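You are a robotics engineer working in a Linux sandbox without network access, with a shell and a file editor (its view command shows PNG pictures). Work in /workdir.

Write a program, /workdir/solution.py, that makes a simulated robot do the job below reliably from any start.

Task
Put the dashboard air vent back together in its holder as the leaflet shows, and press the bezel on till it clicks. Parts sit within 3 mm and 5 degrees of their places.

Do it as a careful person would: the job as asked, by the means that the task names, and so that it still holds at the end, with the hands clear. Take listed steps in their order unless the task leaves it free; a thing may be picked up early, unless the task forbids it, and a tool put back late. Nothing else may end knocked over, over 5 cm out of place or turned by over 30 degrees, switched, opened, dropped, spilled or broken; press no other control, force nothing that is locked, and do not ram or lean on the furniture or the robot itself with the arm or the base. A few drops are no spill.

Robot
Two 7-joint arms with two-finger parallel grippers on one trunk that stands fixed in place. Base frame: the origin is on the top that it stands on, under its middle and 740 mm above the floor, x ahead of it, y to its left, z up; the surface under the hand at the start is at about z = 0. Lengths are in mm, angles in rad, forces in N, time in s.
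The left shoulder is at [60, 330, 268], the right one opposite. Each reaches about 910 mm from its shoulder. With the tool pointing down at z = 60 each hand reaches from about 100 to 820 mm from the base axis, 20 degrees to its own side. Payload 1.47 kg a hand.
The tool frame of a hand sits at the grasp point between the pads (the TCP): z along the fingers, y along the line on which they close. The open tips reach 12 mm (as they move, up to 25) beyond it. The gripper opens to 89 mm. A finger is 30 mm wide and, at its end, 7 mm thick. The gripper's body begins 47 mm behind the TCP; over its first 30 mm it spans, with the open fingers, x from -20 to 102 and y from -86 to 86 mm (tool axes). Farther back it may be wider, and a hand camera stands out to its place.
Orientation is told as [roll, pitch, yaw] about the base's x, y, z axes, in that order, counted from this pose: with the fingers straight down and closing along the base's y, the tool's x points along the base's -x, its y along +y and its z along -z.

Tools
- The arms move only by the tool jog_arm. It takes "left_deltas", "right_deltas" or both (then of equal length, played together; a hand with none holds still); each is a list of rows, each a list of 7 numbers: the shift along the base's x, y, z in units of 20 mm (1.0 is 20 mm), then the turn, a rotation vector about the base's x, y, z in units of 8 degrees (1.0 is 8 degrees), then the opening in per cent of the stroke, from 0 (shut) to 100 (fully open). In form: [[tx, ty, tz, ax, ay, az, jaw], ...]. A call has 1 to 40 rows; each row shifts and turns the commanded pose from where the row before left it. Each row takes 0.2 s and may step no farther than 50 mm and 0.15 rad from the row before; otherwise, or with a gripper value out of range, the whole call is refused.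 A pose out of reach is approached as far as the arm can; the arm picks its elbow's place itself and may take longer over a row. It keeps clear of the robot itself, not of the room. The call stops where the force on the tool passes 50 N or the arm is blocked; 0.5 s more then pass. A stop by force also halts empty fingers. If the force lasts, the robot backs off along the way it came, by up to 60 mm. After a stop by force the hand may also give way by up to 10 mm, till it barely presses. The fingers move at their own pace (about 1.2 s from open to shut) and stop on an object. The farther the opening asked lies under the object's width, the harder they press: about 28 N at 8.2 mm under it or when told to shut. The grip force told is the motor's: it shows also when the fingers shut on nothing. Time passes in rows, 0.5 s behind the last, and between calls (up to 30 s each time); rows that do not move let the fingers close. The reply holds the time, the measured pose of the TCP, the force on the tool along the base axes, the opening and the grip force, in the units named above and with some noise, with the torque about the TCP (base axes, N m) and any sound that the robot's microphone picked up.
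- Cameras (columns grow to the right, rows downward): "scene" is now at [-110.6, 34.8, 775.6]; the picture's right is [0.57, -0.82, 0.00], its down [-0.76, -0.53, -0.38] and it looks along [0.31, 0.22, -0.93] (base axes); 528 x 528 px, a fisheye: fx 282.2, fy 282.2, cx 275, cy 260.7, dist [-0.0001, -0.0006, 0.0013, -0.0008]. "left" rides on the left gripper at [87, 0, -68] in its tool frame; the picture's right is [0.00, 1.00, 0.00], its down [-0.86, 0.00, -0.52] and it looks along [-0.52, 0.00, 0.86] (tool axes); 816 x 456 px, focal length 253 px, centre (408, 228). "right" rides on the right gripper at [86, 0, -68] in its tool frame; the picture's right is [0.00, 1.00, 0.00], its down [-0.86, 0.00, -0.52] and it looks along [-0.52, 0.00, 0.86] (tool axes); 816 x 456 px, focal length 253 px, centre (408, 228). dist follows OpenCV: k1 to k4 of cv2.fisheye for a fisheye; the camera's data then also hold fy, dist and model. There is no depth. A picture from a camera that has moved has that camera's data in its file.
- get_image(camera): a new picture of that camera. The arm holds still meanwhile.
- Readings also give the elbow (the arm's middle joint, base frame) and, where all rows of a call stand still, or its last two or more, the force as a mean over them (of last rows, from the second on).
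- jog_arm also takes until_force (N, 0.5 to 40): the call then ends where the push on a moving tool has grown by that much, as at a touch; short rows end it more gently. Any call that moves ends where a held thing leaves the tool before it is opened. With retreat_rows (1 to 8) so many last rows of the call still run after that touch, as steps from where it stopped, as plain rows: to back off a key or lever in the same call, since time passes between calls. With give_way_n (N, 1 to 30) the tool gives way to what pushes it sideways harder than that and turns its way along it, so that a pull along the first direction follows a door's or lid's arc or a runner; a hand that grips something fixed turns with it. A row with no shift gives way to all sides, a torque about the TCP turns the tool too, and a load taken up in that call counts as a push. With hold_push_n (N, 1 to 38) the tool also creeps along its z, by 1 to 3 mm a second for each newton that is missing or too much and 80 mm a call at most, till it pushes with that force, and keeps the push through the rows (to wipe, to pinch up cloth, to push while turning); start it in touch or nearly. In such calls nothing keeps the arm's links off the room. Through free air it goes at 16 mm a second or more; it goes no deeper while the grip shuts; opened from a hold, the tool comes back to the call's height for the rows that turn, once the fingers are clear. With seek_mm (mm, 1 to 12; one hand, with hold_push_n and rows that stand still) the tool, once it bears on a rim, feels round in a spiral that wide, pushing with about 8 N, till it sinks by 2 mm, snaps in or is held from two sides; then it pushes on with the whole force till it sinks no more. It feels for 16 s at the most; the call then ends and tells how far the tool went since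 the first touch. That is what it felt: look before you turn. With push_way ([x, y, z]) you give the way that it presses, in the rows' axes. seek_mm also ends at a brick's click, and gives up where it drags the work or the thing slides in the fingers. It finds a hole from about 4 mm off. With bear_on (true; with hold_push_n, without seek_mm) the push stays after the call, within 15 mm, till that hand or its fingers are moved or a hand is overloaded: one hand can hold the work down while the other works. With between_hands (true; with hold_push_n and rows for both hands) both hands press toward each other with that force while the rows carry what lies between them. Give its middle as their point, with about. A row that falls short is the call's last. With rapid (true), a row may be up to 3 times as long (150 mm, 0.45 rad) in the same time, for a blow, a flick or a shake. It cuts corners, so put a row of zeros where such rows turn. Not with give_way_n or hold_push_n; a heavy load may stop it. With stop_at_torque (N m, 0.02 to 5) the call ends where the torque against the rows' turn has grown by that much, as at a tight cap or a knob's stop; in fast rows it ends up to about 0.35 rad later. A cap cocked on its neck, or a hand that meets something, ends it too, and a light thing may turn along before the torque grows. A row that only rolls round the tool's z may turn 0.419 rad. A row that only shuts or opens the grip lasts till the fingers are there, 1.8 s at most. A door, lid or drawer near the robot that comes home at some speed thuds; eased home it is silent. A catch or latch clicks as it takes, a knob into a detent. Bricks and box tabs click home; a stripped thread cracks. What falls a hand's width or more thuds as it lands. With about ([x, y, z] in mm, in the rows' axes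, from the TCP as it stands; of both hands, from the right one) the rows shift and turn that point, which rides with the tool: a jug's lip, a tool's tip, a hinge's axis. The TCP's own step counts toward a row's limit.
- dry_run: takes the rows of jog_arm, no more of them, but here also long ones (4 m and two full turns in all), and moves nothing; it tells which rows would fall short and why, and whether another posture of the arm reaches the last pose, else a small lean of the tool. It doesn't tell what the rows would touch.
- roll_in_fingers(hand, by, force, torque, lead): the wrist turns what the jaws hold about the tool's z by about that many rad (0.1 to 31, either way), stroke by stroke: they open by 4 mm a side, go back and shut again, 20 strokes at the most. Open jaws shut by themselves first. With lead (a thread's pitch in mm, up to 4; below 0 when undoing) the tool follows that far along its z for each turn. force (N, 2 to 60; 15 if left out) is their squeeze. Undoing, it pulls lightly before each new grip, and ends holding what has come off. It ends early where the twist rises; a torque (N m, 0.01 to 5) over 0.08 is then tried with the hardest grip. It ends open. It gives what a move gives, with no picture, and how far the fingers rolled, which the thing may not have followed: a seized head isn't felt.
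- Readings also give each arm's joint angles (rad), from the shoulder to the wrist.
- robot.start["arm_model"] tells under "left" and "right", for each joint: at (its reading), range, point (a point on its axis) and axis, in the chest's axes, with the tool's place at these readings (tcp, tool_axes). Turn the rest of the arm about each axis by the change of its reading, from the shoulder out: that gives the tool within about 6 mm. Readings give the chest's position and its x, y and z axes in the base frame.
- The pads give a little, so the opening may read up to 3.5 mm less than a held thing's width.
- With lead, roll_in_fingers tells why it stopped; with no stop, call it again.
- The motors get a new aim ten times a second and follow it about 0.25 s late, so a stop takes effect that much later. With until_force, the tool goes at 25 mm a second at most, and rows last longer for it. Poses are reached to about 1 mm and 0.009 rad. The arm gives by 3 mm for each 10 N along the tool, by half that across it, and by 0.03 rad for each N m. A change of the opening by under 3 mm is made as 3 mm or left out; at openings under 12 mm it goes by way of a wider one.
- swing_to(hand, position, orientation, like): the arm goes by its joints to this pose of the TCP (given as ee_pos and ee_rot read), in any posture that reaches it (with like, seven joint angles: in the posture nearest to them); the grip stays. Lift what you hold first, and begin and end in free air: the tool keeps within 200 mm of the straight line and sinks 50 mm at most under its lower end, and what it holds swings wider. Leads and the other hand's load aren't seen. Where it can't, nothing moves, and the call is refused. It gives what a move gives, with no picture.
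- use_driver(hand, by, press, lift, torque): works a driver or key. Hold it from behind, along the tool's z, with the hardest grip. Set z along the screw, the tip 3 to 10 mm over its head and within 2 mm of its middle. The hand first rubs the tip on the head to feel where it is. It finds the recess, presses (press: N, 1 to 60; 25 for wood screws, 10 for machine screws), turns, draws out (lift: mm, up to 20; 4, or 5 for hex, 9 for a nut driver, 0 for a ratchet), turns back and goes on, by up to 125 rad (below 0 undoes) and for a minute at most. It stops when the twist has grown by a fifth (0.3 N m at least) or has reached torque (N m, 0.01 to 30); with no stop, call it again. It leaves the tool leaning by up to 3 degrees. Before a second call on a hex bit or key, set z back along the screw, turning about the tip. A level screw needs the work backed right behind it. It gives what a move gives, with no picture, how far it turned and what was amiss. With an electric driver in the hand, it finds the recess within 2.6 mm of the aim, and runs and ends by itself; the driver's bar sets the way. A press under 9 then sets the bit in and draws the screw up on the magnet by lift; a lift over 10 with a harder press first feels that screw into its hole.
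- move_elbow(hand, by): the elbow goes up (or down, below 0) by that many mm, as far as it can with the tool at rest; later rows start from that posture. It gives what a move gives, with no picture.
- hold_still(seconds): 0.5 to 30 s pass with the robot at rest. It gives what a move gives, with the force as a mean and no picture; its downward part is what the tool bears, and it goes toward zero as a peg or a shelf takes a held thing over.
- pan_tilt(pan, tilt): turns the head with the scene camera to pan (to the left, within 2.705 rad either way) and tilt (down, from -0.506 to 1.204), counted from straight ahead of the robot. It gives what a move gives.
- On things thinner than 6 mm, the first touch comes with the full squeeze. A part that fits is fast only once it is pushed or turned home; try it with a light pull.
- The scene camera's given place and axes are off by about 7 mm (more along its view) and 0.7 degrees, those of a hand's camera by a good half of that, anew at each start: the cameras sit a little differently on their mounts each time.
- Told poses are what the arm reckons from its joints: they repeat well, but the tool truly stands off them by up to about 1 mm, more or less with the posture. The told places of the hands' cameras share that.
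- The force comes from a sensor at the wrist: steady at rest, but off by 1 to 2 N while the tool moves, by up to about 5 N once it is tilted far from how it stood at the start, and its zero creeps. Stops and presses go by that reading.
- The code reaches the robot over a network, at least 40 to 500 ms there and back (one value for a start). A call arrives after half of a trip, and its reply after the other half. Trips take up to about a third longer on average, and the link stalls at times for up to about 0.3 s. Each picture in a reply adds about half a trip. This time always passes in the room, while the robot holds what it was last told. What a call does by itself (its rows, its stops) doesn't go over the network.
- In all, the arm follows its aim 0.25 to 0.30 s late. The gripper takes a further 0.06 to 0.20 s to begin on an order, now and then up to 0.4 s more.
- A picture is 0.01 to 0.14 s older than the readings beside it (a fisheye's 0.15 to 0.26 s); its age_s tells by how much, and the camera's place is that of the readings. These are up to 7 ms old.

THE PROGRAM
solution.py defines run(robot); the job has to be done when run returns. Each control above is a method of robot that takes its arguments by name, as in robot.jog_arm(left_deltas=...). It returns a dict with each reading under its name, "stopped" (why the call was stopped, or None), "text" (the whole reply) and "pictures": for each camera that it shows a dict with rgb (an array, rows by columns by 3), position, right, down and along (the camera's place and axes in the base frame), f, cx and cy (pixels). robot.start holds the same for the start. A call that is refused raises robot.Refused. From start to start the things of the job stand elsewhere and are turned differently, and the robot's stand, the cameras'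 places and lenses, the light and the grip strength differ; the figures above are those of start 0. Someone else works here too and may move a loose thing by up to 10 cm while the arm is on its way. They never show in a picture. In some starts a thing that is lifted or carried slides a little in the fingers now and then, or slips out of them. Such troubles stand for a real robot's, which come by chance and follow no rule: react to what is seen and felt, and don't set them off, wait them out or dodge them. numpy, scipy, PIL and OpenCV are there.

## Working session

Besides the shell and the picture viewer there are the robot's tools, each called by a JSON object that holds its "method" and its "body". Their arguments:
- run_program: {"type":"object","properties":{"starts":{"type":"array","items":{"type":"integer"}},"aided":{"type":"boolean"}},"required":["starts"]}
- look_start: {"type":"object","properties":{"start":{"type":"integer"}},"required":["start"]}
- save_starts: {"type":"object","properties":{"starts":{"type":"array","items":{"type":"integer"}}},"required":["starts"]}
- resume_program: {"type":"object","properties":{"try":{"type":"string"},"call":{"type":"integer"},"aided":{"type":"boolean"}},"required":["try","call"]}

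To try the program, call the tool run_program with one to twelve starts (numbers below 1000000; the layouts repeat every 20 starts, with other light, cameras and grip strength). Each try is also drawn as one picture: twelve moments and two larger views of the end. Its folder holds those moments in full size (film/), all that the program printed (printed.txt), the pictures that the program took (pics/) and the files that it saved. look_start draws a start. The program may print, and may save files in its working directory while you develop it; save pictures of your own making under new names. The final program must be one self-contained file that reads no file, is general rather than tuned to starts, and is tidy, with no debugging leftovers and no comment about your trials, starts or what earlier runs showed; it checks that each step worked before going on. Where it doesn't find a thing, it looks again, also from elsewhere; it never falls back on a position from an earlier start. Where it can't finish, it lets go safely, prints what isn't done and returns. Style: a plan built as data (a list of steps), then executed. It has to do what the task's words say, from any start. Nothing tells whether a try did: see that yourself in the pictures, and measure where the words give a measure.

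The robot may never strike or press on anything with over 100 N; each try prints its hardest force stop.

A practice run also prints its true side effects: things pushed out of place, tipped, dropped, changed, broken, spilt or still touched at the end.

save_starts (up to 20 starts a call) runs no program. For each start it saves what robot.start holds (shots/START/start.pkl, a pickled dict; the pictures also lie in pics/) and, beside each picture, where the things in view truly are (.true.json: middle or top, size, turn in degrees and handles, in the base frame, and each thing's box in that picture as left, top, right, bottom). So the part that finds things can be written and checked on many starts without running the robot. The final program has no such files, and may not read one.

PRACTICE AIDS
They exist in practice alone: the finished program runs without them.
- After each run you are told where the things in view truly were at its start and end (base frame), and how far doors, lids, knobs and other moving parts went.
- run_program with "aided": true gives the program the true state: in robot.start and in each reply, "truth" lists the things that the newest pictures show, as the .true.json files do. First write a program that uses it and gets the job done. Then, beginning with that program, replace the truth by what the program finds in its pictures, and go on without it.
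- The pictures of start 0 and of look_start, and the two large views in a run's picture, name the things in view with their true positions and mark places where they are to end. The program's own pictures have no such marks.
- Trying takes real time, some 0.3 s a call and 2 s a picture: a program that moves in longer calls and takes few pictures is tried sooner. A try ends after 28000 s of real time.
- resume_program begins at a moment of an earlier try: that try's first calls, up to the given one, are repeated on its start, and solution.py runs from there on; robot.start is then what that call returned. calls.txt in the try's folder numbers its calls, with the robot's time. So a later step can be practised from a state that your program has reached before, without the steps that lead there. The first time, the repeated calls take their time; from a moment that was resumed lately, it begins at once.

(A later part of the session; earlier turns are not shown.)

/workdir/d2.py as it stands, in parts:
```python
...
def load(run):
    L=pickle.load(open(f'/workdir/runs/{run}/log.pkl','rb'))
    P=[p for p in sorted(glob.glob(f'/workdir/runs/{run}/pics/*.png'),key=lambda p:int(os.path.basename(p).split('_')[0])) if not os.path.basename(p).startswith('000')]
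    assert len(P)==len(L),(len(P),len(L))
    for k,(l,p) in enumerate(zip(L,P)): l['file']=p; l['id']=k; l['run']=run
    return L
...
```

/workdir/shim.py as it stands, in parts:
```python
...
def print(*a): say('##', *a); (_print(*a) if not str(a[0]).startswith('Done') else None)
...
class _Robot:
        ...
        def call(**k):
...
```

```bash
cd /workdir; cat src/b_vision.py src/c_find.py; cat shim.py
```

```text
# ---------------------------------------------------------------- seeing

class View:
    """A picture of a hand camera; mount is that camera's correction, shared by all its pictures."""

    def __init__(self, picture, mount, hand_pose, opening):
        self.rgb = np.asarray(picture["rgb"], np.float32)
        self.tones = cv2.GaussianBlur(np.sqrt(self.rgb + 8), (0, 0), 0.7)
        axes = np.array([picture["right"], picture["down"], picture["along"]], float).T
        self.told = pose_of(picture["position"])
        self.told[:3, :3] = Rotation.from_matrix(axes).as_matrix()
        self.focal, self.centre = picture["f"], np.array([picture["cx"], picture["cy"]]) - 0.5
        self.mount, self.hand_pose = mount, hand_pose
        self.screens = [(finger_shape(opening), hand_pose)]

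    def camera(self):
        return self.told @ nudge(self.mount)

    def pixels(self, points):
        seen = local(self.camera(), points)
        return self.focal * seen[..., :2] / np.maximum(seen[..., 2:], 1) + self.centre

    def in_sight(self, points):
        """Which points lie in the picture, clear of the gripper's body and of known things."""
        u, v = self.pixels(points).T
        clear = (u > 4) & (u < self.rgb.shape[1] - 5) & (v > 4) & (v < 0.9 * self.rgb.shape[0])
        for shape, pose in self.screens:
            clear[clear] = ~shape.hides(local(pose, points[clear]), local(pose, self.camera()[:3, 3]))
        return clear

    def edges(self, shape, pose):
        """The shape's visible edge points, in its own frame, and their normals in the picture."""
        points, tangents = shape.edges_seen(local(pose, self.camera()[:3, 3]))
        run = self.pixels(place_of(pose, points + 0.1 * tangents)) - self.pixels(place_of(pose, points))
        keep = self.in_sight(place_of(pose, points)) & (norm(run, axis=1) > 0.04)
        return points[keep], unit(run[keep])[:, ::-1] * [-1, 1]

    def contrast(self, pixels, normals, gap=0.7):
        """The strength of the picture's edge across the normals, at a grid of pixels."""
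        ahead, behind = (cv2.remap(self.tones, (pixels + side * normals).astype(np.float32), None, cv2.INTER_LINEAR)
                         for side in (gap, -gap))
        return norm(ahead - behind, axis=-1)

    def match(self, shape, pose, reach):
        """For each visible edge point: itself, its normal, the picture's edge nearest to it, and a weight."""
        points, normals = self.edges(shape, pose)
        if not len(points):
            return points, normals, normals, np.zeros(0)
        pixels, steps = self.pixels(place_of(pose, points)), np.arange(-reach - 0.5, reach + 0.6, 0.5)
        line = pixels[:, None] + steps[:, None] * normals[:, None]
        strength = self.contrast(line, normals[:, None])
        before, here, after = strength[:, :-2], strength[:, 1:-1], strength[:, 2:]
        peaks = np.where((here >= before) & (here > after) & (here > 0.2), here / (here + 1.0), 0)
        best = (np.arange(len(points)), (peaks * np.exp(-(steps[1:-1] / reach) ** 2)).argmax(1))
        bend = np.minimum(before[best] - 2 * here[best] + after[best], -1e-6)
        offset = steps[1:-1][best[1]] + np.clip(0.25 * (before[best] - after[best]) / bend, -0.25, 0.25)
        return points, normals, pixels + offset[:, None] * normals, peaks[best]

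    def misfit(self, matches, pose):
        points, normals, found, _ = matches
        return ((self.pixels(place_of(pose, points)) - found) * normals).sum(1)


SCATTER = 2 * qmc.Sobol(6, seed=0).random(2048) - 1


def align(views, shape, pose, slack):
    """The pose within slack (three shifts, three turns, in the shape's frame) that lies best on the edges."""
    sights = []
    for view in views:
        points, normals = view.edges(shape, pose)
        every = len(points) // 250 + 1
        if len(points):
            sights.append((view, points[::every], normals[::every]))
    if not sights:
        return pose
    steps = np.zeros((1, 6))
    for spread, gap, kept in ((1.0, 2.0, 8), (0.3, 1.2, 4), (0.1, 0.7, 1)):
        steps = np.clip(np.repeat(steps, len(SCATTER) // len(steps), 0) + spread * SCATTER * slack, -slack, slack)
        turns = Rotation.from_rotvec(steps[:, 3:]).as_matrix()
        score = 0
        for view, points, normals in sights:
            moved = points @ turns.transpose(0, 2, 1) + steps[:, None, :3]
            strength = view.contrast(view.pixels(place_of(pose, moved)), normals, gap)
            rarity = (normals @ inv(normals.T @ normals + np.eye(2)) * normals).sum(1)
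            score = score + strength / (strength + 2.0) @ rarity
        steps = steps[np.argsort(-score)[:kept]]
    return pose @ nudge(steps[0])


def refine(views, shape, pose, slack):
    """Draws a nearly right pose onto the edges; also gives the share of the shape's edges that are found."""
    slack = np.array(slack, float)
    free = np.diag(slack)[slack > 0]
    for reach in (2.5, 1.5, 1.5):
        matches = [view.match(shape, pose, reach) for view in views]
        weights = np.concatenate([match[3] for match in matches])
        if len(weights) < 12:
            return pose, 0.0

        def misses(x):
            return np.concatenate([view.misfit(match, pose @ nudge(x @ free)) for view, match in zip(views, matches)])

        x = least_squares(lambda x: np.r_[misses(x) * weights, 0.5 * x], np.zeros(len(free)),
                          loss="cauchy", f_scale=0.4, max_nfev=8).x
        support = np.mean((np.abs(misses(x)) < 0.8) & (weights > 0.25))
        pose = pose @ nudge(x @ free)
    return pose, float(support)


def fit(views, shape, pose, slack):
    return refine(views, shape, align(views, shape, pose, np.array(slack, float)), slack)


def clearest(fits):
    return max(fits, key=lambda one: one[1])


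MOUNT_SLACK = np.array([3, 3, 5, 0.008, 0.008, 0.008])


def calibrate(views, shape, pose):
    """Corrects the views' camera mount so that they all show the level shape in one place; gives that place."""
    mount = views[0].mount
    matches = []
    for view in views:
        own, _ = fit([view], shape, pose, (12, 12, 10, 0, 0, 0.03))
        own, support = fit([view], shape, own, (3, 3, 3, 0.02, 0.02, 0.02))
        if support < 0.5:
            return None
        matches.append(view.match(shape, own, 1.5))

    def placed(x):
        return pose @ pose_of((x[6], x[7], 0), x[8] / 100)

    def misses(x):
        mount[:] = x[:6] * MOUNT_SLACK
        wobble = x[9:].reshape(-1, 3)
        return np.concatenate([view.misfit(match, pose_of(0.4 * shift) @ placed(x)) * match[3]
                               for view, match, shift in zip(views, matches, wobble)] + [x[:6], x[9:]])

    x = least_squares(misses, np.zeros(9 + 3 * len(views)), max_nfev=15).x
    mount[:] = x[:6] * MOUNT_SLACK
    return placed(x)


def paint_map(view, paint, centre, height, radius):
    """How strongly a level square round a centre shows a paint, at 1 mm a pixel."""
    image = paint(cv2.GaussianBlur(view.rgb, (0, 0), 0.6))
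    neutral = float(np.median(image))
    image[int(0.9 * len(image)):] = neutral
    for shape, pose in view.screens:
        for corners in shape.prisms:
            outline = view.pixels(place_of(pose, corners.reshape(-1, 3))).clip(-4000, 4000)
            cv2.fillConvexPoly(image, cv2.convexHull(outline.astype(np.int32)), neutral)
    steps = np.arange(-radius, radius + 1.0)
    x, y = np.meshgrid(centre[0] + steps, centre[1] + steps)
    pixels = view.pixels(np.dstack([x, y, np.full_like(x, height)])).astype(np.float32)
    return cv2.remap(image, pixels, None, cv2.INTER_LINEAR, borderValue=neutral)


def hunches(view, paint, rest, centre, radius, count):
    """Rough level poses on a floor, within a radius of a centre on it, where all of a rest's probes show the paint."""
    half = radius + int(max(abs(x) + length for _, outer in rest.probes for x, _, length, _ in outer))
    plan = paint_map(view, paint, centre, centre[2] + rest.face, half)
    best, best_yaw = np.full(plan.shape, -np.inf), np.zeros(plan.shape)
    for yaw in np.arange(rest.yaws) * PI / rest.yaws:
        turn = cv2.getRotationMatrix2D((half, half), math.degrees(yaw), 1)
        upright = cv2.warpAffine(plan, turn, plan.shape, borderMode=cv2.BORDER_REPLICATE)

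        def mean(patches):
            return sum(np.roll(cv2.blur(upright, (2 * int(length) + 1, 2 * int(width) + 1)), (-int(y), -int(x)), (0, 1))
                       for x, y, length, width in patches) / len(patches)

        response = np.min([mean(inner) - mean(outer) for inner, outer in rest.probes], axis=0)
        response = cv2.warpAffine(response, turn, plan.shape, flags=cv2.INTER_LINEAR | cv2.WARP_INVERSE_MAP)
        best_yaw[response > best] = yaw
        best = np.maximum(best, response)
    y, x = np.mgrid[-half:half + 1, -half:half + 1]
    best[np.hypot(x, y) > radius] = 0
    found = []
    while len(found) < count and best.max() > 0.12:
        at = np.unravel_index(best.argmax(), best.shape)
        found.append(pose_of(np.add(centre, (x[at], y[at], 0)), best_yaw[at]))
        best[np.hypot(x - x[at], y - y[at]) < 14] = 0
    return found


@dataclass
class Sighting:
    pose: np.ndarray
    support: float
    rest: Rest


def detect(view, kind, centre, radius, count):
    """Things of a kind that a picture shows within a radius of a centre on their floor, the clearest first."""
    found = []
    for rest in kind.rests:
        for rough in hunches(view, kind.paint, rest, centre, radius, count):
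            pose, support = clearest(fit([view], kind.shape, rough @ pose_of(yaw=twin) @ rest.pose, rest.slack)
                                     for twin in rest.twins)
            if not kind.reversible:
                pose, support = clearest([(pose, support), refine([view], kind.shape, turned(pose, PI), rest.slack)])
            found.append(Sighting(pose, support, rest))
    distinct = []
    for sighting in sorted(found, key=lambda one: -one.support):
        if sighting.support > 0.3 and all(distance(sighting.pose, other.pose) > 15 for other in distinct):
            distinct.append(sighting)
    return distinct


def examine(views, kind, sighting, way):
    """Settles a sighting on several views; it counts as raised along a way, or tilted, only if that fits much better."""
    pose, slack = sighting.pose, np.array([4, 4, 4, *kind.sway])
    level, level_support = fit(views, kind.shape, pose, np.minimum(sighting.rest.slack, slack))
    free, _ = clearest(fit(views, kind.shape, pose_of(way * rise / way[2]) @ pose, slack) for rise in (-3, 3, 9, 15))
    free, free_support = fit(views, kind.shape, free, slack / 2)
    if free_support > level_support + 0.08:
        return Sighting(free, free_support, sighting.rest)
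    return Sighting(level, level_support, sighting.rest)


def level_slack(pose, shift, turn):
    """The slack, in its own frame, of a thing that can only slide and turn on a level floor."""
    upright = np.abs(pose[2, :3]) > 0.8
    return np.r_[shift * ~upright, turn * upright]


def prominence(views, shape, pose):
    """By how much a blade's long edges are plainer all along it than beyond its ends, as those of a rim are not."""
    end = shape.points[:, 0].max()
    beyond = np.linspace(end + 3, end + 18, 10)
    along, plainness, counts = np.r_[-beyond, np.linspace(6 - end, end - 6, 50), beyond], np.zeros(70), np.zeros(70)
    for view in views:
        points, _ = view.edges(shape, pose)
        for across in np.unique(points[np.abs(points[:, 0]) < end - 7, 1:].round(2), axis=0):
            line = place_of(pose, np.c_[along, np.tile(across, (70, 1))])
            pixels, seen = view.pixels(line), view.in_sight(line)
            normal = unit(pixels[-1] - pixels[0])[::-1] * [-1, 1]
            strength = view.contrast(pixels + np.array([[[-0.5]], [[0]], [[0.5]]]) * normal, normal).max(0)
            plainness += seen * strength / (strength + 2)
            counts += seen
    plainness, counts = plainness.reshape(7, 10).sum(1), counts.reshape(7, 10).sum(1)
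    means = plainness / np.maximum(counts, 1)
    return float(min(means[1:-1][counts[1:-1] > 0], default=0) - means[[0, -1]].max())


def find_room(view, shape, pose, grip, least):
    """A slide for a flat blade, of at least a given length, and a grip with which the fingers then find plain floor."""
    floor = pose_of(pose[:3, 3], yaw_of(pose @ inv(grip.held)))
    y, x = np.mgrid[-120:121, -120:121]
    points = place_of(floor, np.dstack([x, y, 0 * x]))
    plan = cv2.remap(view.tones, view.pixels(points).astype(np.float32), None, cv2.INTER_LINEAR)
    points, eye = points.reshape(-1, 3), view.camera()[:3, 3]
    blade = shape.hides(local(pose, points - (0, 0, 2)), local(pose, eye)).reshape(x.shape).astype(float)
    clutter = np.clip(norm(np.gradient(plan, axis=(0, 1)), axis=(0, 3)) - 0.4, 0, 1).astype(float)
    clutter[~view.in_sight(points).reshape(x.shape)] = 1
    clutter[cv2.dilate(blade, np.ones((7, 7))) > 0] = 0
    fingers = (np.abs(x) < 18) & (np.abs(np.abs(y + grip.held[1, 3]) - grip.opening / 2 - 2) < 8)
    under_fingers, under_blade = (cv2.filter2D(clutter, -1, kernel)
                                  for kernel in (fingers.astype(float), cv2.erode(blade, np.ones((5, 5)))))
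    along, across, shifts = np.mgrid[-40:41:2, -40:41:2, -grip.leeway:grip.leeway + 1:2].reshape(3, -1)
    length, sideways = np.hypot(along, across), np.abs(along * grip.held[1, 0] - across * grip.held[0, 0])
    swept = np.max([under_blade[120 + across * k // 8, 120 + along * k // 8] for k in range(9)], axis=0)
    cost = (under_fingers[120 + across, 120 + along + shifts] + 0.2 * np.abs(shifts)
            + 5 * swept + 0.3 * length + 0.8 * sideways + 10 * (length > 0) + 1e6 * (length < least))
    best = cost.argmin()
    return floor[:3, :2] @ (along[best], across[best]), replace(grip, held=pose_of((-shifts[best], 0, 0)) @ grip.held)


# ======== development shim
import pickle as _pk, time as _tm, traceback as _tb
np.set_printoptions(precision=1, suppress=True, linewidth=200)
_OUT, _LOG, _ST = [], [], dict(truth=None, t=0, n=0)
def say(*a): _OUT.append('%6.1f ' % _ST['t'] + ' '.join(str(x) for x in a))
_print = print
def print(*a): say('##', *a); (_print(*a) if not str(a[0]).startswith('Done') else None)
def _P(p): return '%s y%.1f p%.1f r%.1f' % (p[:3, 3], *np.degrees(Rotation.from_matrix(p[:3, :3]).as_euler('xyz'))[::-1])
def _near(name, p):
    T = [t for t in _ST['truth'] or [] if name.split()[-1] in t['name']]
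    if not T: return ''
    t = min(T, key=lambda t: np.linalg.norm(np.array(t['centre']) - p[:3, 3]))
    return '| true %s y%s t%s' % (t['centre'], t['yaw'], t.get('tilt'))
class _Robot:
    def __init__(s, r): s._r = r; s.start = r.start; s.Refused = r.Refused
    def __getattr__(s, name):
        def call(**k):
            r = getattr(s._r, name)(**k); _ST['n'] += 1
            if r.get('truth') is not None: _ST['truth'] = r['truth']
            _ST['t'] = r.get('time_s') or _ST['t']
            if name == 'dry_run':
                if 'every row' not in r['text']: say('    dry', r['text'][:170].replace('\n', ' '))
            else:
                for l in r.get('text', '').split('\n'):
                    if any(w in l for w in ('reach', 'heard', 'stopped in')) and 'as was asked' not in l: say('    ! call', _ST['n'], l[:150])
            return r
        return call
_look = Arm.look
def _look2(s, *a):
    v = _look(s, *a); _LOG.append(dict(told=v.told, focal=v.focal, centre=v.centre, mount=s.mount, hand_pose=v.hand_pose, opening=float(s.read('width')), side=s.side, truth=_ST['truth'], call=_ST['n'], where=[f.name for f in _tb.extract_stack() if f.name not in ('look_round', 'look_closer')][-2], housing=_ST['job'].housing))
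    v.id = len(_LOG) - 1; return v
Arm.look = _look2
_KINDS = {id(k.shape): k.name for k in (HOUSING, WHEEL, BEZEL, VANE, SLAT)}
_fit, _detect, _go, _grip, _cal, _init = fit, detect, Arm.go, Arm.grip, calibrate, Job.__init__
def fit(views, shape, pose, slack):
    r = _fit(views, shape, pose, slack); w = _tb.extract_stack()[-2].name
    if w not in ('<genexpr>', '<listcomp>', 'detect', 'calibrate', 'examine'): say('  fit', w, [v.id for v in views], _KINDS.get(id(shape)), 'moved', local(pose, r[0][:3, 3]), _P(r[0]), 's%.2f' % r[1], _near(_KINDS.get(id(shape), '?'), r[0]))
    return r
def detect(view, kind, *a):
    r = _detect(view, kind, *a); say('  detect', view.id, kind.name, '; '.join('%s s%.2f' % (_P(x.pose), x.support) for x in r[:4]), _near(kind.name, r[0].pose) if r else ''); return r
_examine = examine
def examine(views, kind, *a):
    r = _examine(views, kind, *a); say('  examine', [v.id for v in views], kind.name, _P(r.pose), 's%.2f' % r.support, _near(kind.name, r.pose)); return r
def calibrate(views, *a):
    r = _cal(views, *a); say('  calibrate', len(views), views[0].mount * [1, 1, 1, 57, 57, 57], r is not None and _P(r)); return r
def _go2(s, target, step=40.0, touch=None):
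    r = _go(s, target, step, touch)
    if touch and (touch < 6 or not r): say('    feel', 'ok' if r else 'STOP', s.state()[:3], 'ypr', np.degrees(s.state()[3:]), 'err', (s.state() - target)[:3], 'F', s.read('wrist_force'))
    return r
def _grip2(s, o): r = _grip(s, o); say('    grip call', _ST['n'], round(o, 1), '->', r, 'q', s.read('joint angles')); return r
def _init2(s, r): _init(s, r); _ST['job'] = s
Arm.go, Arm.grip, Job.__init__ = _go2, _grip2, _init2
_room = find_room
def find_room(view, *a):
    r = _room(view, *a); say('  SLIDES', view.id, r[0][:2], 'held', r[1].held[:3, 3]); return r
_jog0 = Arm.jog
def _jog3(s, rows, **k):
    _jog0(s, rows, **k)
    if 'hold_push_n' in k: say('    push', k['hold_push_n'], s.read('ee_pos'), 'F', s.read('wrist_force'), s.reply['stopped'])
Arm.jog = _jog3
_run = run
def run(robot):
    try: _run(_Robot(robot))
    except Exception: say(_tb.format_exc()); _print(_tb.format_exc()[-400:])
    finally:
        say('END', [(t['name'][-5:], t['centre'], t.get('tilt')) for t in _ST['truth'] or [] if t['name'][-4:] in ('slat', 'vane', 'heel', 'ezel')])
        open('out.txt', 'w').write('\n'.join(_OUT) + '\n'); _pk.dump(_LOG, open('log.pkl', 'wb'))
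```

```bash
cd /workdir; awk '$1>150 && $1<215' runs/033_start3/out.txt | cut -c1-260; ls runs/033_start3; sed -n 1,400p runs/033_start3/calls.txt | awk 'NR>75 && NR<120' | cut -c1-220
```

```text
 151.5   detect 21 thumb wheel [ 210.2 -205.4   22. ] y89.5 p0.0 r0.0 s0.59 | true [210.0, -206.0, 22.0] y-89.0 t5
 151.5   examine [20, 21] thumb wheel [ 210.2 -205.8   22. ] y91.3 p0.0 r0.0 s0.64 | true [210.0, -206.0, 22.0] y-89.0 t5
 151.5   PICK thumb wheel rest 0 [ 210.2 -205.8   22. ] y91.3 p0.0 r0.0
 162.0   fit pick [22] thumb wheel moved [-0.4  0.4  0. ] [ 209.8 -206.3   22. ] y90.8 p0.0 r0.0 s0.81 | true [210.0, -206.0, 22.0] y-89.0 t5
 163.6     ! call 91 right hand out of reach, approached as far as the arm can: row 3 (row 3: the arm would meet the robot's body; short by 4.0 mm and 0.0 rad)
 163.6     feel ok [ 208.4 -205.7   75.2] ypr [-178.8   -0.2    0. ] err [-2.5  0.9 22.4] F [-0.1  0.   0. ]
 163.6 ## Trying again, as the fingers did not get round the thumb wheel
 170.2   fit see_housing [23, 24] housing moved [-0.4  0.3  0. ] [250.4 150.3   0. ] y-90.5 p0.0 r0.0 s0.76 | true [250.0, 150.0, 51.0] y-90.0 t0
 170.2   examine [23, 24] thumb wheel [251.4  88.5  74. ] y-92.6 p0.0 r0.0 s0.32 | true [210.0, -206.0, 22.0] y-89.0 t5
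 170.2   detect 24 thumb wheel  
 170.2   detect 24 thumb wheel  
 177.7   detect 25 thumb wheel [ 209.7 -206.    22. ] y93.3 p0.0 r0.0 s0.77 | true [210.0, -206.0, 22.0] y-89.0 t5
 190.1   detect 27 thumb wheel [ 210.5 -205.7   22. ] y86.5 p0.0 r0.0 s0.65 | true [210.0, -206.0, 22.0] y-89.0 t5
 190.1   examine [26, 27] thumb wheel [ 209.8 -205.8   22. ] y89.5 p0.0 r0.0 s0.60 | true [210.0, -206.0, 22.0] y-89.0 t5
 190.1   PICK thumb wheel rest 0 [ 209.8 -205.8   22. ] y89.5 p0.0 r0.0
 200.5   fit pick [28] thumb wheel moved [-0.3 -0.3  0. ] [ 210.1 -206.1   22. ] y90.4 p0.0 r0.0 s0.79 | true [210.0, -206.0, 22.0] y-89.0 t5
 202.1     ! call 109 right hand out of reach, approached as far as the arm can: row 3 (row 3: the arm would meet the robot's body; short by 4.0 mm and 0.0 rad)
 202.1     feel ok [ 210.1 -205.2   73.2] ypr [-0.5  0.1  0.1] err [ 0.5  1.2 19.5] F [-0.2 -0.1  0.3]
 202.1 ## Trying again, as the fingers did not get round the thumb wheel
 211.6   fit see_housing [29, 30] housing moved [0.3 0.  0. ] [250.4 150.    0. ] y-90.4 p0.0 r0.0 s0.75 | true [250.0, 150.0, 51.0] y-90.0 t0
 211.6   examine [29, 30] thumb wheel [251.4  88.3  74. ] y-91.2 p0.0 r0.0 s0.37 | true [210.0, -206.0, 22.0] y-89.0 t5
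 211.6   detect 30 thumb wheel  
 211.6   detect 30 thumb wheel  
calls.txt
film
film.png
log.pkl
out.txt
pics
printed.txt
solution.py
76 127.8 s get_image
77 130.6 s jog_arm
78 130.7 s get_image
79 136.8 s jog_arm
80 136.9 s dry_run
81 139.0 s jog_arm
82 139.1 s get_image
83 148.6 s jog_arm
84 148.7 s get_image
85 151.5 s jog_arm
86 151.6 s get_image
87 155.7 s dry_run
88 158.8 s jog_arm
89 162.0 s jog_arm
90 162.1 s get_image
91 163.6 s jog_arm
92 164.9 s jog_arm
93 167.3 s jog_arm
94 167.5 s get_image
95 170.2 s jog_arm
96 170.4 s get_image
97 175.5 s jog_arm
98 175.7 s dry_run
99 177.7 s jog_arm
100 177.8 s get_image
101 187.2 s jog_arm
102 187.3 s get_image
103 190.1 s jog_arm
104 190.3 s get_image
105 194.5 s dry_run
106 197.6 s jog_arm
107 200.5 s jog_arm
108 200.7 s get_image
109 202.1 s jog_arm
110 203.6 s jog_arm
111 208.7 s jog_arm
112 208.8 s get_image
113 211.6 s jog_arm
114 211.8 s get_image
115 216.5 s jog_arm
116 217.9 s swing_to
117 218.0 s dry_run
118 219.9 s jog_arm
119 220.0 s get_image
```

```bash
cd /workdir; ls shots | head -30; python3 - <<'E'
import json,glob,numpy as np
for s in range(20):
    T={}
    for f in glob.glob(f'shots/{s}/pics/*.true.json')+glob.glob(f'shots/{s}/*.true.json'):
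        d=json.load(open(f))
        for t in (d if isinstance(d,list) else d.get('things',[])):
            T[t['name']+str(t.get('centre'))]=t
    out=[]
    for nm,base in (('wheel',(60,-330)),('bezel',(60,-330)),('vane',(60,-330)),('slat',(60,330))):
        r=[(round(np.hypot(t['centre'][0]-base[0],t['centre'][1]-base[1])),t['centre'][:2],t['yaw']) for t in T.values() if t['name'].endswith(nm) and 'centre' in t]
        out.append((nm,min(r) if r else None))
    print(s,out)
E
grep -l "meet the robot" runs/0[12]*/out.txt runs/03*/out.txt | head -40
```

```text
0
1
10
11
12
13
14
15
16
17
18
19
2
3
4
5
6
7
8
9
0 [('wheel', (202, [209.0, -194.0], -90.0)), ('bezel', (326, [301.0, -110.0], -90.0)), ('vane', (284, [187.0, -76.0], -90.0)), ('slat', (146, [205.0, 348.0], -90.0))]
1 [('wheel', (203, [214.0, -197.0], -87.0)), ('bezel', (328, [301.0, -108.0], -87.0)), ('vane', (279, [186.0, -81.0], -87.0)), ('slat', (146, [205.0, 348.0], -90.0))]
2 [('wheel', (202, [209.0, -194.0], -90.0)), ('bezel', (326, [301.0, -110.0], -90.0)), ('vane', (284, [187.0, -76.0], -90.0)), ('slat', (146, [205.0, 348.0], -90.0))]
3 [('wheel', (195, [210.0, -206.0], -89.0)), ('bezel', (319, [301.0, -121.0], -89.0)), ('vane', (273, [187.0, -88.0], -89.0)), ('slat', (140, [198.0, 353.0], -86.0))]
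4 [('wheel', (202, [209.0, -194.0], -90.0)), ('bezel', (326, [301.0, -110.0], -90.0)), ('vane', (284, [187.0, -76.0], -90.0)), ('slat', (142, [200.0, 351.0], -94.0))]
5 [('wheel', (201, [210.0, -196.0], -89.0)), ('bezel', (326, [302.0, -111.0], -89.0)), ('vane', (282, [187.0, -78.0], -89.0)), ('slat', (146, [205.0, 348.0], -90.0))]
6 [('wheel', (202, [209.0, -194.0], -90.0)), ('bezel', (326, [301.0, -110.0], -90.0)), ('vane', (284, [187.0, -76.0], -90.0)), ('slat', (148, [208.0, 340.0], -78.0))]
7 [('wheel', (202, [209.0, -194.0], -90.0)), ('bezel', (326, [301.0, -110.0], -90.0)), ('vane', (284, [187.0, -76.0], -90.0)), ('slat', (148, [206.0, 351.0], -89.0))]
8 [('wheel', (202, [209.0, -194.0], -90.0)), ('bezel', (314, [293.0, -120.0], -103.0)), ('vane', (284, [187.0, -76.0], -90.0)), ('slat', (146, [206.0, 342.0], -84.0))]
9 [('wheel', (202, [209.0, -194.0], -90.0)), ('bezel', (310, [293.0, -126.0], -81.0)), ('vane', (284, [187.0, -76.0], -90.0)), ('slat', (143, [202.0, 346.0], -84.0))]
10 [('wheel', (204, [229.0, -215.0], -77.0)), ('bezel', (324, [300.0, -113.0], -77.0)), ('vane', (256, [182.0, -105.0], -77.0)), ('slat', (141, [200.0, 348.0], -89.0))]
11 [('wheel', (204, [210.0, -192.0], -90.0)), ('bezel', (329, [302.0, -107.0], -90.0)), ('vane', (286, [187.0, -74.0], -90.0)), ('slat', (142, [200.0, 351.0], -91.0))]
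12 [('wheel', (202, [209.0, -194.0], -90.0)), ('bezel', (326, [301.0, -110.0], -90.0)), ('vane', (284, [187.0, -76.0], -90.0)), ('slat', (146, [205.0, 348.0], -90.0))]
13 [('wheel', (202, [209.0, -194.0], -90.0)), ('bezel', (326, [301.0, -110.0], -90.0)), ('vane', (284, [187.0, -76.0], -90.0)), ('slat', (146, [205.0, 348.0], -90.0))]
14 [('wheel', (202, [209.0, -194.0], -90.0)), ('bezel', (326, [301.0, -110.0], -90.0)), ('vane', (284, [187.0, -76.0], -90.0)), ('slat', (146, [205.0, 348.0], -90.0))]
15 [('wheel', (279, [209.0, -94.0], -90.0)), ('bezel', (401, [301.0, -10.0], -90.0)), ('vane', (376, [187.0, 24.0], -90.0)), ('slat', (183, [195.0, 454.0], -94.0))]
16 [('wheel', (256, [204.0, -118.0], -67.0)), ('bezel', (380, [256.0, -5.0], -67.0)), ('vane', (322, [138.0, -18.0], -67.0)), ('slat', (151, [155.0, 448.0], -90.0))]
17 [('wheel', (202, [209.0, -194.0], -90.0)), ('bezel', (326, [301.0, -110.0], -90.0)), ('vane', (284, [187.0, -76.0], -90.0)), ('slat', (135, [192.0, 357.0], -101.0))]
18 [('wheel', (202, [209.0, -194.0], -90.0)), ('bezel', (326, [301.0, -110.0], -90.0)), ('vane', (284, [187.0, -76.0], -90.0)), ('slat', (146, [205.0, 348.0], -90.0))]
19 [('wheel', (256, [159.0, -94.0], -90.0)), ('bezel', (373, [251.0, -10.0], -90.0)), ('vane', (362, [137.0, 24.0], -90.0)), ('slat', (153, [143.0, 459.0], -95.0))]
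runs/014_start10/out.txt
runs/014_start2/out.txt
runs/014_start3/out.txt
runs/015_start16/out.txt
runs/015_start4/out.txt
runs/015_start7/out.txt
runs/015_start9/out.txt
runs/016_start10/out.txt
runs/016_start16/out.txt
runs/016_start2/out.txt
runs/016_start3/out.txt
runs/017_start16/out.txt
runs/018_start10/out.txt
runs/019_start8/out.txt
runs/020_start5/out.txt
runs/020_start8/out.txt
runs/024_start1/out.txt
runs/027_start11/out.txt
runs/027_start12/out.txt
runs/027_start13/out.txt
runs/027_start14/out.txt
runs/031_start12/out.txt
runs/031_start13/out.txt
runs/032_start6/out.txt
runs/033_start19/out.txt
runs/033_start3/out.txt
runs/033_start9/out.txt
```

```bash
cd /workdir; grep -E "PICK|feel|dry|examine|##|!|grip call|fit pick" runs/033_start9/out.txt | cut -c1-200 | sed -n 18,80p
```

```text
 125.5     feel ok [243.9 164.4 123.6] ypr [-90.   -0.2 -14.6] err [-0.5  0.4  0.3] F [-0.1  0.  -1. ]
 129.0     feel ok [243.4 164.3  96.1] ypr [-90.   -0.2 -14.6] err [-0.9  0.4  0.1] F [-0.6 -0.4 -0.8]
 130.5     grip call 72 7.7 -> 8.0 q [ 0.5  0.5  0.7  1.9 -0.1  1.  -0.3]
 138.8   examine [17, 18] vane [238.4 164.9  51.2] y-89.7 p0.1 r-0.2 s0.94 | true [238.0, 165.0, 46.0] y-90.0 t0
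 138.8 ## Done: lay in vane 2
 161.3   examine [20, 21] thumb wheel [ 208.3 -193.8   22. ] y90.7 p0.0 r0.0 s0.74 | true [209.0, -194.0, 22.0] y-90.0 t5
 161.3   PICK thumb wheel rest 0 [ 208.3 -193.8   22. ] y90.7 p0.0 r0.0
 172.2   fit pick [22] thumb wheel moved [-0.2 -0.2  0. ] [ 208.6 -194.    22. ] y90.1 p0.0 r0.0 s0.89 | true [209.0, -194.0, 22.0] y-90.0 t5
 174.8     feel ok [ 208.4 -193.4   52.1] ypr [-179.6   -0.3    0.2] err [-0.7  0.7 -1.2] F [-0.1 -0.1  0.1]
 176.3     grip call 92 0 -> 12.2 q [ 0.5 -0.7  0.4  3.2  0.4  0.7  0.5]
 181.4 ## Trying again, as the part slipped out of the fingers
 188.6   examine [23, 24] thumb wheel [250.3  88.1  74. ] y-87.1 p0.0 r0.0 s0.26 | true [225.0, -373.0, 14.0] y-39.0 t73
 212.9   examine [28, 29] thumb wheel [ 227.8 -375.2   13.1] y141.9 p60.6 r6.0 s0.75 | true [228.0, -375.0, 14.0] y-39.0 t73
 212.9   PICK thumb wheel rest 1 [ 227.8 -375.2   13.1] y141.9 p60.6 r6.0
 212.9     dry right hand would fall short: row 6, 7, 8, 9, 10, 11, 12, 13, 14, 15 (row 6: joint 2, 4 at its end (1 is at the shoulder); short by 3.0 mm and 0.087 rad; no clear posture 
 212.9     dry right hand would fall short: row 6, 7, 8, 9, 10, 11, 12, 13 (row 6: joint 2, 4 at its end (1 is at the shoulder); short by 4.0 mm and 0.087 rad; no clear posture reaches 
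 212.9     dry right hand would fall short: row 6, 7, 8, 9, 10, 14, 15, 16 (row 6: joint 2, 4 at its end (1 is at the shoulder); short by 2.0 mm and 0.07 rad; another posture of the arm
 212.9     dry right hand would fall short: row 7, 8, 9, 10, 11, 12, 13 (row 7: joint 2, 4 at its end (1 is at the shoulder); short by 5.0 mm and 0.105 rad; no clear posture reaches the
 212.9     dry right hand would fall short: row 7 (row 7: joint 2, 4 at its end (1 is at the shoulder); short by 2.0 mm and 0.07 rad; another posture of the arm reaches the last pose)
 212.9     dry right hand would fall short: row 11, 12, 13 (row 11: joint 2, 4 at its end (1 is at the shoulder); short by 43.0 mm and 0.0 rad; another posture of the arm reaches the la
 228.7   fit pick [30] thumb wheel moved [-0.   1.  -2.5] [ 228.6 -377.5   11.9] y141.9 p60.6 r10.7 s0.76 | true [230.0, -377.0, 14.0] y-39.0 t73
 231.2     feel STOP [ 235.9 -354.9   36.2] ypr [-247.8   37.    28.5] err [ 2.4 10.3 12.2] F [-2.  -0.4 -2.1]
 231.2 ## Trying again, as the fingers did not get round the thumb wheel
 241.1   examine [31, 32] thumb wheel [253.3  89.9  84.4] y-90.2 p-3.6 r-0.2 s0.41 | true [232.0, -378.0, 14.0] y-39.0 t73
 270.6   examine [36, 37] thumb wheel [ 234.9 -381.1   13.2] y144.1 p60.4 r7.9 s0.80 | true [235.0, -381.0, 14.0] y-39.0 t73
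 270.6   PICK thumb wheel rest 1 [ 234.9 -381.1   13.2] y144.1 p60.4 r7.9
 270.6     dry right hand would fall short: row 4, 5, 6, 7, 8 (row 4: joint 2, 4 at its end (1 is at the shoulder); short by 8.0 mm and 0.122 rad; no clear posture reaches the last pose
 270.6     dry right hand would fall short: row 3, 4, 5, 6, 7, 8, 9 (row 3: the arm would meet the robot's body; short by 5.0 mm and 0.122 rad; no clear posture reaches the last pose fr
 270.6     dry right hand would fall short: row 7, 8, 9 (row 7: joint 2, 4 at its end (1 is at the shoulder); short by 19.0 mm and 0.0 rad; another posture of the arm reaches the last p
 270.6     dry right hand would fall short: row 4, 5, 6, 7, 8, 9, 10 (row 4: joint 2, 4 at its end (1 is at the shoulder); short by 5.0 mm and 0.14 rad; no clear posture reaches the las
 270.6     dry right hand would fall short: row 4, 5, 6, 7, 8, 9, 10, 11, 12 (row 4: joint 2, 4 at its end (1 is at the shoulder); short by 2.0 mm and 0.052 rad; another posture of the 
 282.8   fit pick [38] thumb wheel moved [-0.   0.7 -2.7] [ 236.1 -383.3   11.9] y144.1 p60.4 r12.5 s0.75 | true [237.0, -383.0, 14.0] y-39.0 t73
 285.5     feel STOP [ 236.7 -365.5   34.1] ypr [-235.8   33.    19.2] err [0.7 6.7 7.9] F [-2.6  0.3  1. ]
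 285.5 ## Trying again, as the fingers did not get round the thumb wheel
 296.2   examine [39, 40] thumb wheel [253.2  90.   84.7] y-90.3 p-2.8 r-0.1 s0.40 | true [239.0, -384.0, 14.0] y-39.0 t73
 321.8   examine [44, 45] thumb wheel [ 241.4 -386.6   12.9] y144.0 p60.4 r7.8 s0.78 | true [242.0, -387.0, 14.0] y-39.0 t73
 321.8   PICK thumb wheel rest 1 [ 241.4 -386.6   12.9] y144.0 p60.4 r7.8
 321.8     dry right hand would fall short: row 4, 5, 6, 7, 8 (row 4: joint 2, 4 at its end (1 is at the shoulder); short by 7.0 mm and 0.122 rad; no clear posture reaches the last pose
 321.8     dry right hand would fall short: row 4, 5, 6, 7, 8, 9 (row 4: joint 2, 4 at its end (1 is at the shoulder); short by 6.0 mm and 0.122 rad; no clear posture reaches the last p
 321.8     dry right hand would fall short: row 4, 5, 6, 7, 8, 9, 10 (row 4: joint 2, 4 at its end (1 is at the shoulder); short by 4.0 mm and 0.122 rad; no clear posture reaches the la
 321.8     dry right hand would fall short: row 5, 6, 7, 8, 9, 10, 11, 12 (row 5: joint 2, 4 at its end (1 is at the shoulder); short by 3.0 mm and 0.122 rad; another posture of the arm
 321.8     dry right hand would fall short: row 7, 8, 9 (row 7: joint 2, 4 at its end (1 is at the shoulder); short by 20.0 mm and 0.0 rad; another posture of the arm reaches the last p
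 333.8   fit pick [46] thumb wheel moved [ 0.   0.5 -2.5] [ 242.6 -388.5   11.8] y144.0 p60.4 r12.0 s0.73 | true [243.0, -388.0, 14.0] y-39.0 t73
 336.4     feel STOP [ 242.  -370.8   34.5] ypr [-235.9   33.1   19.5] err [-1.2  6.6  8.1] F [-2.3  0.1  0.7]
 336.4 ## Trying again, as the fingers did not get round the thumb wheel
 345.6   examine [47, 48] thumb wheel [253.5  90.   84.7] y-90.3 p-3.6 r0.1 s0.40 | true [245.0, -389.0, 14.0] y-39.0 t73
 369.8   examine [52, 53] thumb wheel [ 247.6 -391.8   12.6] y142.2 p60.5 r6.3 s0.78 | true [248.0, -392.0, 14.0] y-39.0 t73
 369.8   PICK thumb wheel rest 1 [ 247.6 -391.8   12.6] y142.2 p60.5 r6.3
 369.8     dry right hand would fall short: row 6, 7, 8, 9, 10, 11, 12, 13 (row 6: joint 2, 4 at its end (1 is at the shoulder); short by 3.0 mm and 0.122 rad; no clear posture reaches 
 369.8     dry right hand would fall short: row 6, 7, 8, 9, 10, 11 (row 6: joint 2, 4 at its end (1 is at the shoulder); short by 3.0 mm and 0.105 rad; no clear posture reaches the last
 369.8     dry right hand would fall short: row 6, 7, 8, 9, 10, 11 (row 6: joint 2, 4 at its end (1 is at the shoulder); short by 4.0 mm and 0.105 rad; another posture of the arm reache
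 369.8     dry right hand would fall short: row 11 (row 11: the arm would meet the robot's body; short by 11.0 mm and 0.0 rad; another posture of the arm reaches the last pose)
 369.8     dry right hand would fall short: row 7, 12, 13, 14 (row 7: joint 2, 4 at its end (1 is at the shoulder); short by 2.0 mm and 0.07 rad; another posture of the arm reaches the 
 384.0   fit pick [54] thumb wheel moved [-0.   1.  -2.6] [ 248.5 -394.1   11.4] y142.2 p60.5 r10.9 s0.69 | true [250.0, -393.0, 14.0] y-39.0 t73
 386.6     feel STOP [ 247.5 -375.6   34.3] ypr [-237.6   33.3   19.3] err [-2.   6.5  8.8] F [-2.3  0.7  0.4]
 386.6 ## Trying again, as the fingers did not get round the thumb wheel
 395.9   examine [55, 56] thumb wheel [253.4  90.1  85. ] y-90.3 p-3.7 r-0.1 s0.40 | true [251.0, -395.0, 14.0] y-39.0 t73
 423.4   examine [60, 61] thumb wheel [ 254.4 -397.3   13.4] y144.4 p60.4 r8.2 s0.78 | true [255.0, -398.0, 14.0] y-39.0 t73
 423.4   PICK thumb wheel rest 1 [ 254.4 -397.3   13.4] y144.4 p60.4 r8.2
 423.4     dry right hand would fall short: row 4, 5, 6, 7, 8 (row 4: joint 2, 4 at its end (1 is at the shoulder); short by 6.0 mm and 0.105 rad; no clear posture reaches the last pose
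 423.4     dry right hand would fall short: row 3, 4, 5, 6, 7, 8, 9 (row 3: the arm would meet the robot's body; short by 3.0 mm and 0.052 rad; no clear posture reaches the last pose fr
 423.4     dry right hand would fall short: row 5, 6, 7, 8, 9 (row 5: joint 2, 4 at its end (1 is at the shoulder); short by 4.0 mm and 0.122 rad; another posture of the arm reaches the
 423.4     dry right hand would fall short: row 6, 12 (row 6: joint 2, 4 at its end (1 is at the shoulder); short by 4.0 mm and 0.14 rad; another posture of the arm reaches the last pos
```

```bash
cd /workdir; grep -h -A1 "! call.*meet the robot" runs/01[4-9]*/out.txt runs/02*/out.txt runs/03*/out.txt | cut -c1-200 | head -70; echo; grep -c "! call.*out of reach" runs/018*/out.txt runs/027*/out.txt runs/031*/out.txt
```

```text
 366.6     ! call 223 left hand out of reach, approached as far as the arm can: row 3 (row 3: the arm would meet the robot's body; short by 9.0 mm and 0.0 rad)
 366.6   detect 55 slat [198.9 347.9  15. ] y91.5 p0.0 r0.0 s0.80 | true [199.0, 348.0, 15.0] y-89.0 t0
--
 273.2     ! call 203 left hand out of reach, approached as far as the arm can: row 3 (row 3: the arm would meet the robot's body; short by 4.0 mm and 0.0 rad)
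 273.2   detect 52 slat [204.1 347.   15. ] y-89.4 p0.0 r0.0 s0.76 | true [205.0, 348.0, 15.0] y-90.0 t0
--
 294.8     ! call 203 left hand out of reach, approached as far as the arm can: row 3 (row 3: the arm would meet the robot's body; short by 4.0 mm and 0.0 rad)
 294.8   detect 52 slat [202.6 353.9  15. ] y94.9 p0.0 r0.0 s0.66 | true [202.0, 353.0, 15.0] y-86.0 t0
--
 307.7     ! call 214 left hand out of reach, approached as far as the arm can: row 3 (row 3: the arm would meet the robot's body; short by 3.0 mm and 0.0 rad)
 307.7   detect 55 slat [202.8 354.4  15. ] y94.1 p0.0 r0.0 s0.76 | true [203.0, 353.0, 15.0] y-86.0 t0
--
 177.3     ! call 116 left hand out of reach, approached as far as the arm can: row 4 (row 4: the arm would meet the robot's body; short by 7.0 mm and 0.0 rad)
 181.8     ! call 119 left hand out of reach, approached as far as the arm can: row 5 (row 5: the arm would meet the robot's body; short by 4.0 mm and 0.0 rad)
 181.8     feel STOP [200.  350.7  48.9] err [ 0.4 -0.6  8.8] F [ 0.1  0.1 -0.8]
--
 196.0     ! call 121 left hand out of reach, approached as far as the arm can: row 4 (row 4: the arm would meet the robot's body; short by 12.0 mm and 0.0 rad)
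 200.6     ! call 124 left hand out of reach, approached as far as the arm can: row 5 (row 5: the arm would meet the robot's body; short by 4.0 mm and 0.0 rad)
 200.6     feel STOP [201.5 346.2  49.5] err [-0.5  0.3  9.2] F [-0.3 -0.1  0.2]
--
 426.0     ! call 224 left hand out of reach, approached as far as the arm can: row 10 (row 10: the arm would meet the robot's body; short by 10.0 mm and 0.122 rad)
 428.9     ! call 226 left hand out of reach, approached as far as the arm can: row 8 (row 8: the arm would meet the robot's body; short by 1.0 mm and 0.105 rad)
 428.9   detect 60 slat [198.3 348.6  19. ] y90.8 p0.0 r0.0 s0.65 | true [199.0, 348.0, 15.0] y-89.0 t0
--
 453.8     ! call 248 left hand out of reach, approached as far as the arm can: row 10 (row 10: the arm would meet the robot's body; short by 10.0 mm and 0.122 rad)
 456.8     ! call 250 left hand out of reach, approached as far as the arm can: row 8 (row 8: the arm would meet the robot's body; short by 1.0 mm and 0.105 rad)
 456.8   detect 65 slat [198.4 348.6  19. ] y91.1 p0.0 r0.0 s0.62 | true [199.0, 348.0, 15.0] y-89.0 t0
--
 479.2     ! call 272 left hand out of reach, approached as far as the arm can: row 9 (row 9: the arm would meet the robot's body; short by 5.0 mm and 0.07 rad)
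 482.2     ! call 274 left hand out of reach, approached as far as the arm can: row 8 (row 8: the arm would meet the robot's body; short by 1.0 mm and 0.122 rad)
 482.2   detect 70 slat [198.3 348.1  19. ] y91.1 p0.0 r0.0 s0.64 | true [199.0, 348.0, 15.0] y-89.0 t0
--
 504.7     ! call 296 left hand out of reach, approached as far as the arm can: row 9 (row 9: the arm would meet the robot's body; short by 8.0 mm and 0.105 rad)
 507.6     ! call 298 left hand out of reach, approached as far as the arm can: row 7 (row 7: the arm would meet the robot's body; short by 2.0 mm and 0.122 rad)
 507.6   detect 75 slat [198.6 348.2  19. ] y91.2 p0.0 r0.0 s0.72 | true [199.0, 348.0, 15.0] y-89.0 t0
--
 547.1     ! call 309 left hand out of reach, approached as far as the arm can: row 2 (row 2: the arm would meet the robot's body; short by 1.0 mm and 0.122 rad)
 549.4   fit see_housing [76, 77] housing moved [-1.6  0.1  0. ] [201.5 250.4   0. ] y-89.6 p0.0 r0.0 s0.72 | true [200.0, 251.0, 51.0] y-90.0 t0
--
 357.6     ! call 218 left hand out of reach, approached as far as the arm can: row 10 (row 10: the arm would meet the robot's body; short by 3.0 mm and 0.035 rad)
 360.3     ! call 220 left hand out of reach, approached as far as the arm can: row 10 (row 10: the arm would meet the robot's body; short by 2.0 mm and 0.122 rad)
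 360.3   detect 60 slat [203.9 348.   19. ] y90.3 p0.0 r0.0 s0.70 | true [204.0, 348.0, 15.0] y-90.0 t0
--
 414.6     ! call 239 left hand out of reach, approached as far as the arm can: row 9 (row 9: the arm would meet the robot's body; short by 3.0 mm and 0.035 rad)
 417.1     ! call 241 left hand out of reach, approached as far as the arm can: row 8 (row 8: the arm would meet the robot's body; short by 1.0 mm and 0.122 rad)
 417.1   detect 66 slat [197.8 353.6  19. ] y94.3 p0.0 r0.0 s0.73; [182.7 339.9   6. ] y-85.8 p0.0 r90.0 s0.60 | true [198.0, 353.0, 15.0] y-86.0 t0
--
 436.2     ! call 263 left hand out of reach, approached as far as the arm can: row 9 (row 9: the arm would meet the robot's body; short by 3.0 mm and 0.035 rad)
 438.7     ! call 265 left hand out of reach, approached as far as the arm can: row 8 (row 8: the arm would meet the robot's body; short by 1.0 mm and 0.122 rad)
 438.7   detect 71 slat [197.6 353.6  19. ] y94.5 p0.0 r0.0 s0.69; [182.4 341.1   6. ] y-85.8 p0.0 r90.0 s0.59 | true [198.0, 353.0, 15.0] y-86.0 t0
--
 478.6     ! call 299 left hand out of reach, approached as far as the arm can: row 9 (row 9: the arm would meet the robot's body; short by 4.0 mm and 0.052 rad)
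 481.1     ! call 301 left hand out of reach, approached as far as the arm can: row 8 (row 8: the arm would meet the robot's body; short by 1.0 mm and 0.122 rad)
 481.1   detect 79 slat [197.9 353.   19. ] y94.4 p0.0 r0.0 s0.77; [182.2 346.9   6. ] y-86.0 p0.0 r90.0 s0.57 | true [198.0, 353.0, 15.0] y-86.0 t0
--
 596.8     ! call 377 left hand out of reach, approached as far as the arm can: row 9 (row 9: the arm would meet the robot's body; short by 8.0 mm and 0.087 rad)
 599.3     ! call 379 left hand out of reach, approached as far as the arm can: row 8 (row 8: the arm would meet the robot's body; short by 2.0 mm and 0.122 rad)
 599.3   detect 101 slat [197.4 353.7  19. ] y94.4 p0.0 r0.0 s0.77 | true [198.0, 353.0, 15.0] y-86.0 t0
--
 351.6     ! call 224 right hand out of reach, approached as far as the arm can: row 5 (row 5: the arm would meet the robot's body; short by 4.0 mm and 0.0 rad)
 351.6     feel ok [ 234.8 -331.6   28.9] ypr [-79.1   0.1  -0.1] err [ 0.8 -0.6  8.9] F [0.2 0.1 0.4]
--
 163.6     ! call 91 right hand out of reach, approached as far as the arm can: row 3 (row 3: the arm would meet the robot's body; short by 4.0 mm and 0.0 rad)
 163.6     feel ok [ 208.4 -205.7   75.2] ypr [-178.8   -0.2    0. ] err [-2.5  0.9 22.4] F [-0.1  0.   0. ]
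--
 202.1     ! call 109 right hand out of reach, approached as far as the arm can: row 3 (row 3: the arm would meet the robot's body; short by 4.0 mm and 0.0 rad)
 202.1     feel ok [ 210.1 -205.2   73.2] ypr [-0.5  0.1  0.1] err [ 0.5  1.2 19.5] F [-0.2 -0.1  0.3]

runs/018_start10/out.txt:0
runs/018_start15/out.txt:0
runs/018_start16/out.txt:0
runs/018_start19/out.txt:0
runs/027_start11/out.txt:0
runs/027_start12/out.txt:0
runs/027_start13/out.txt:0
runs/027_start14/out.txt:6
runs/031_start11/out.txt:2
runs/031_start12/out.txt:0
runs/031_start13/out.txt:0
runs/031_start18/out.txt:0
```

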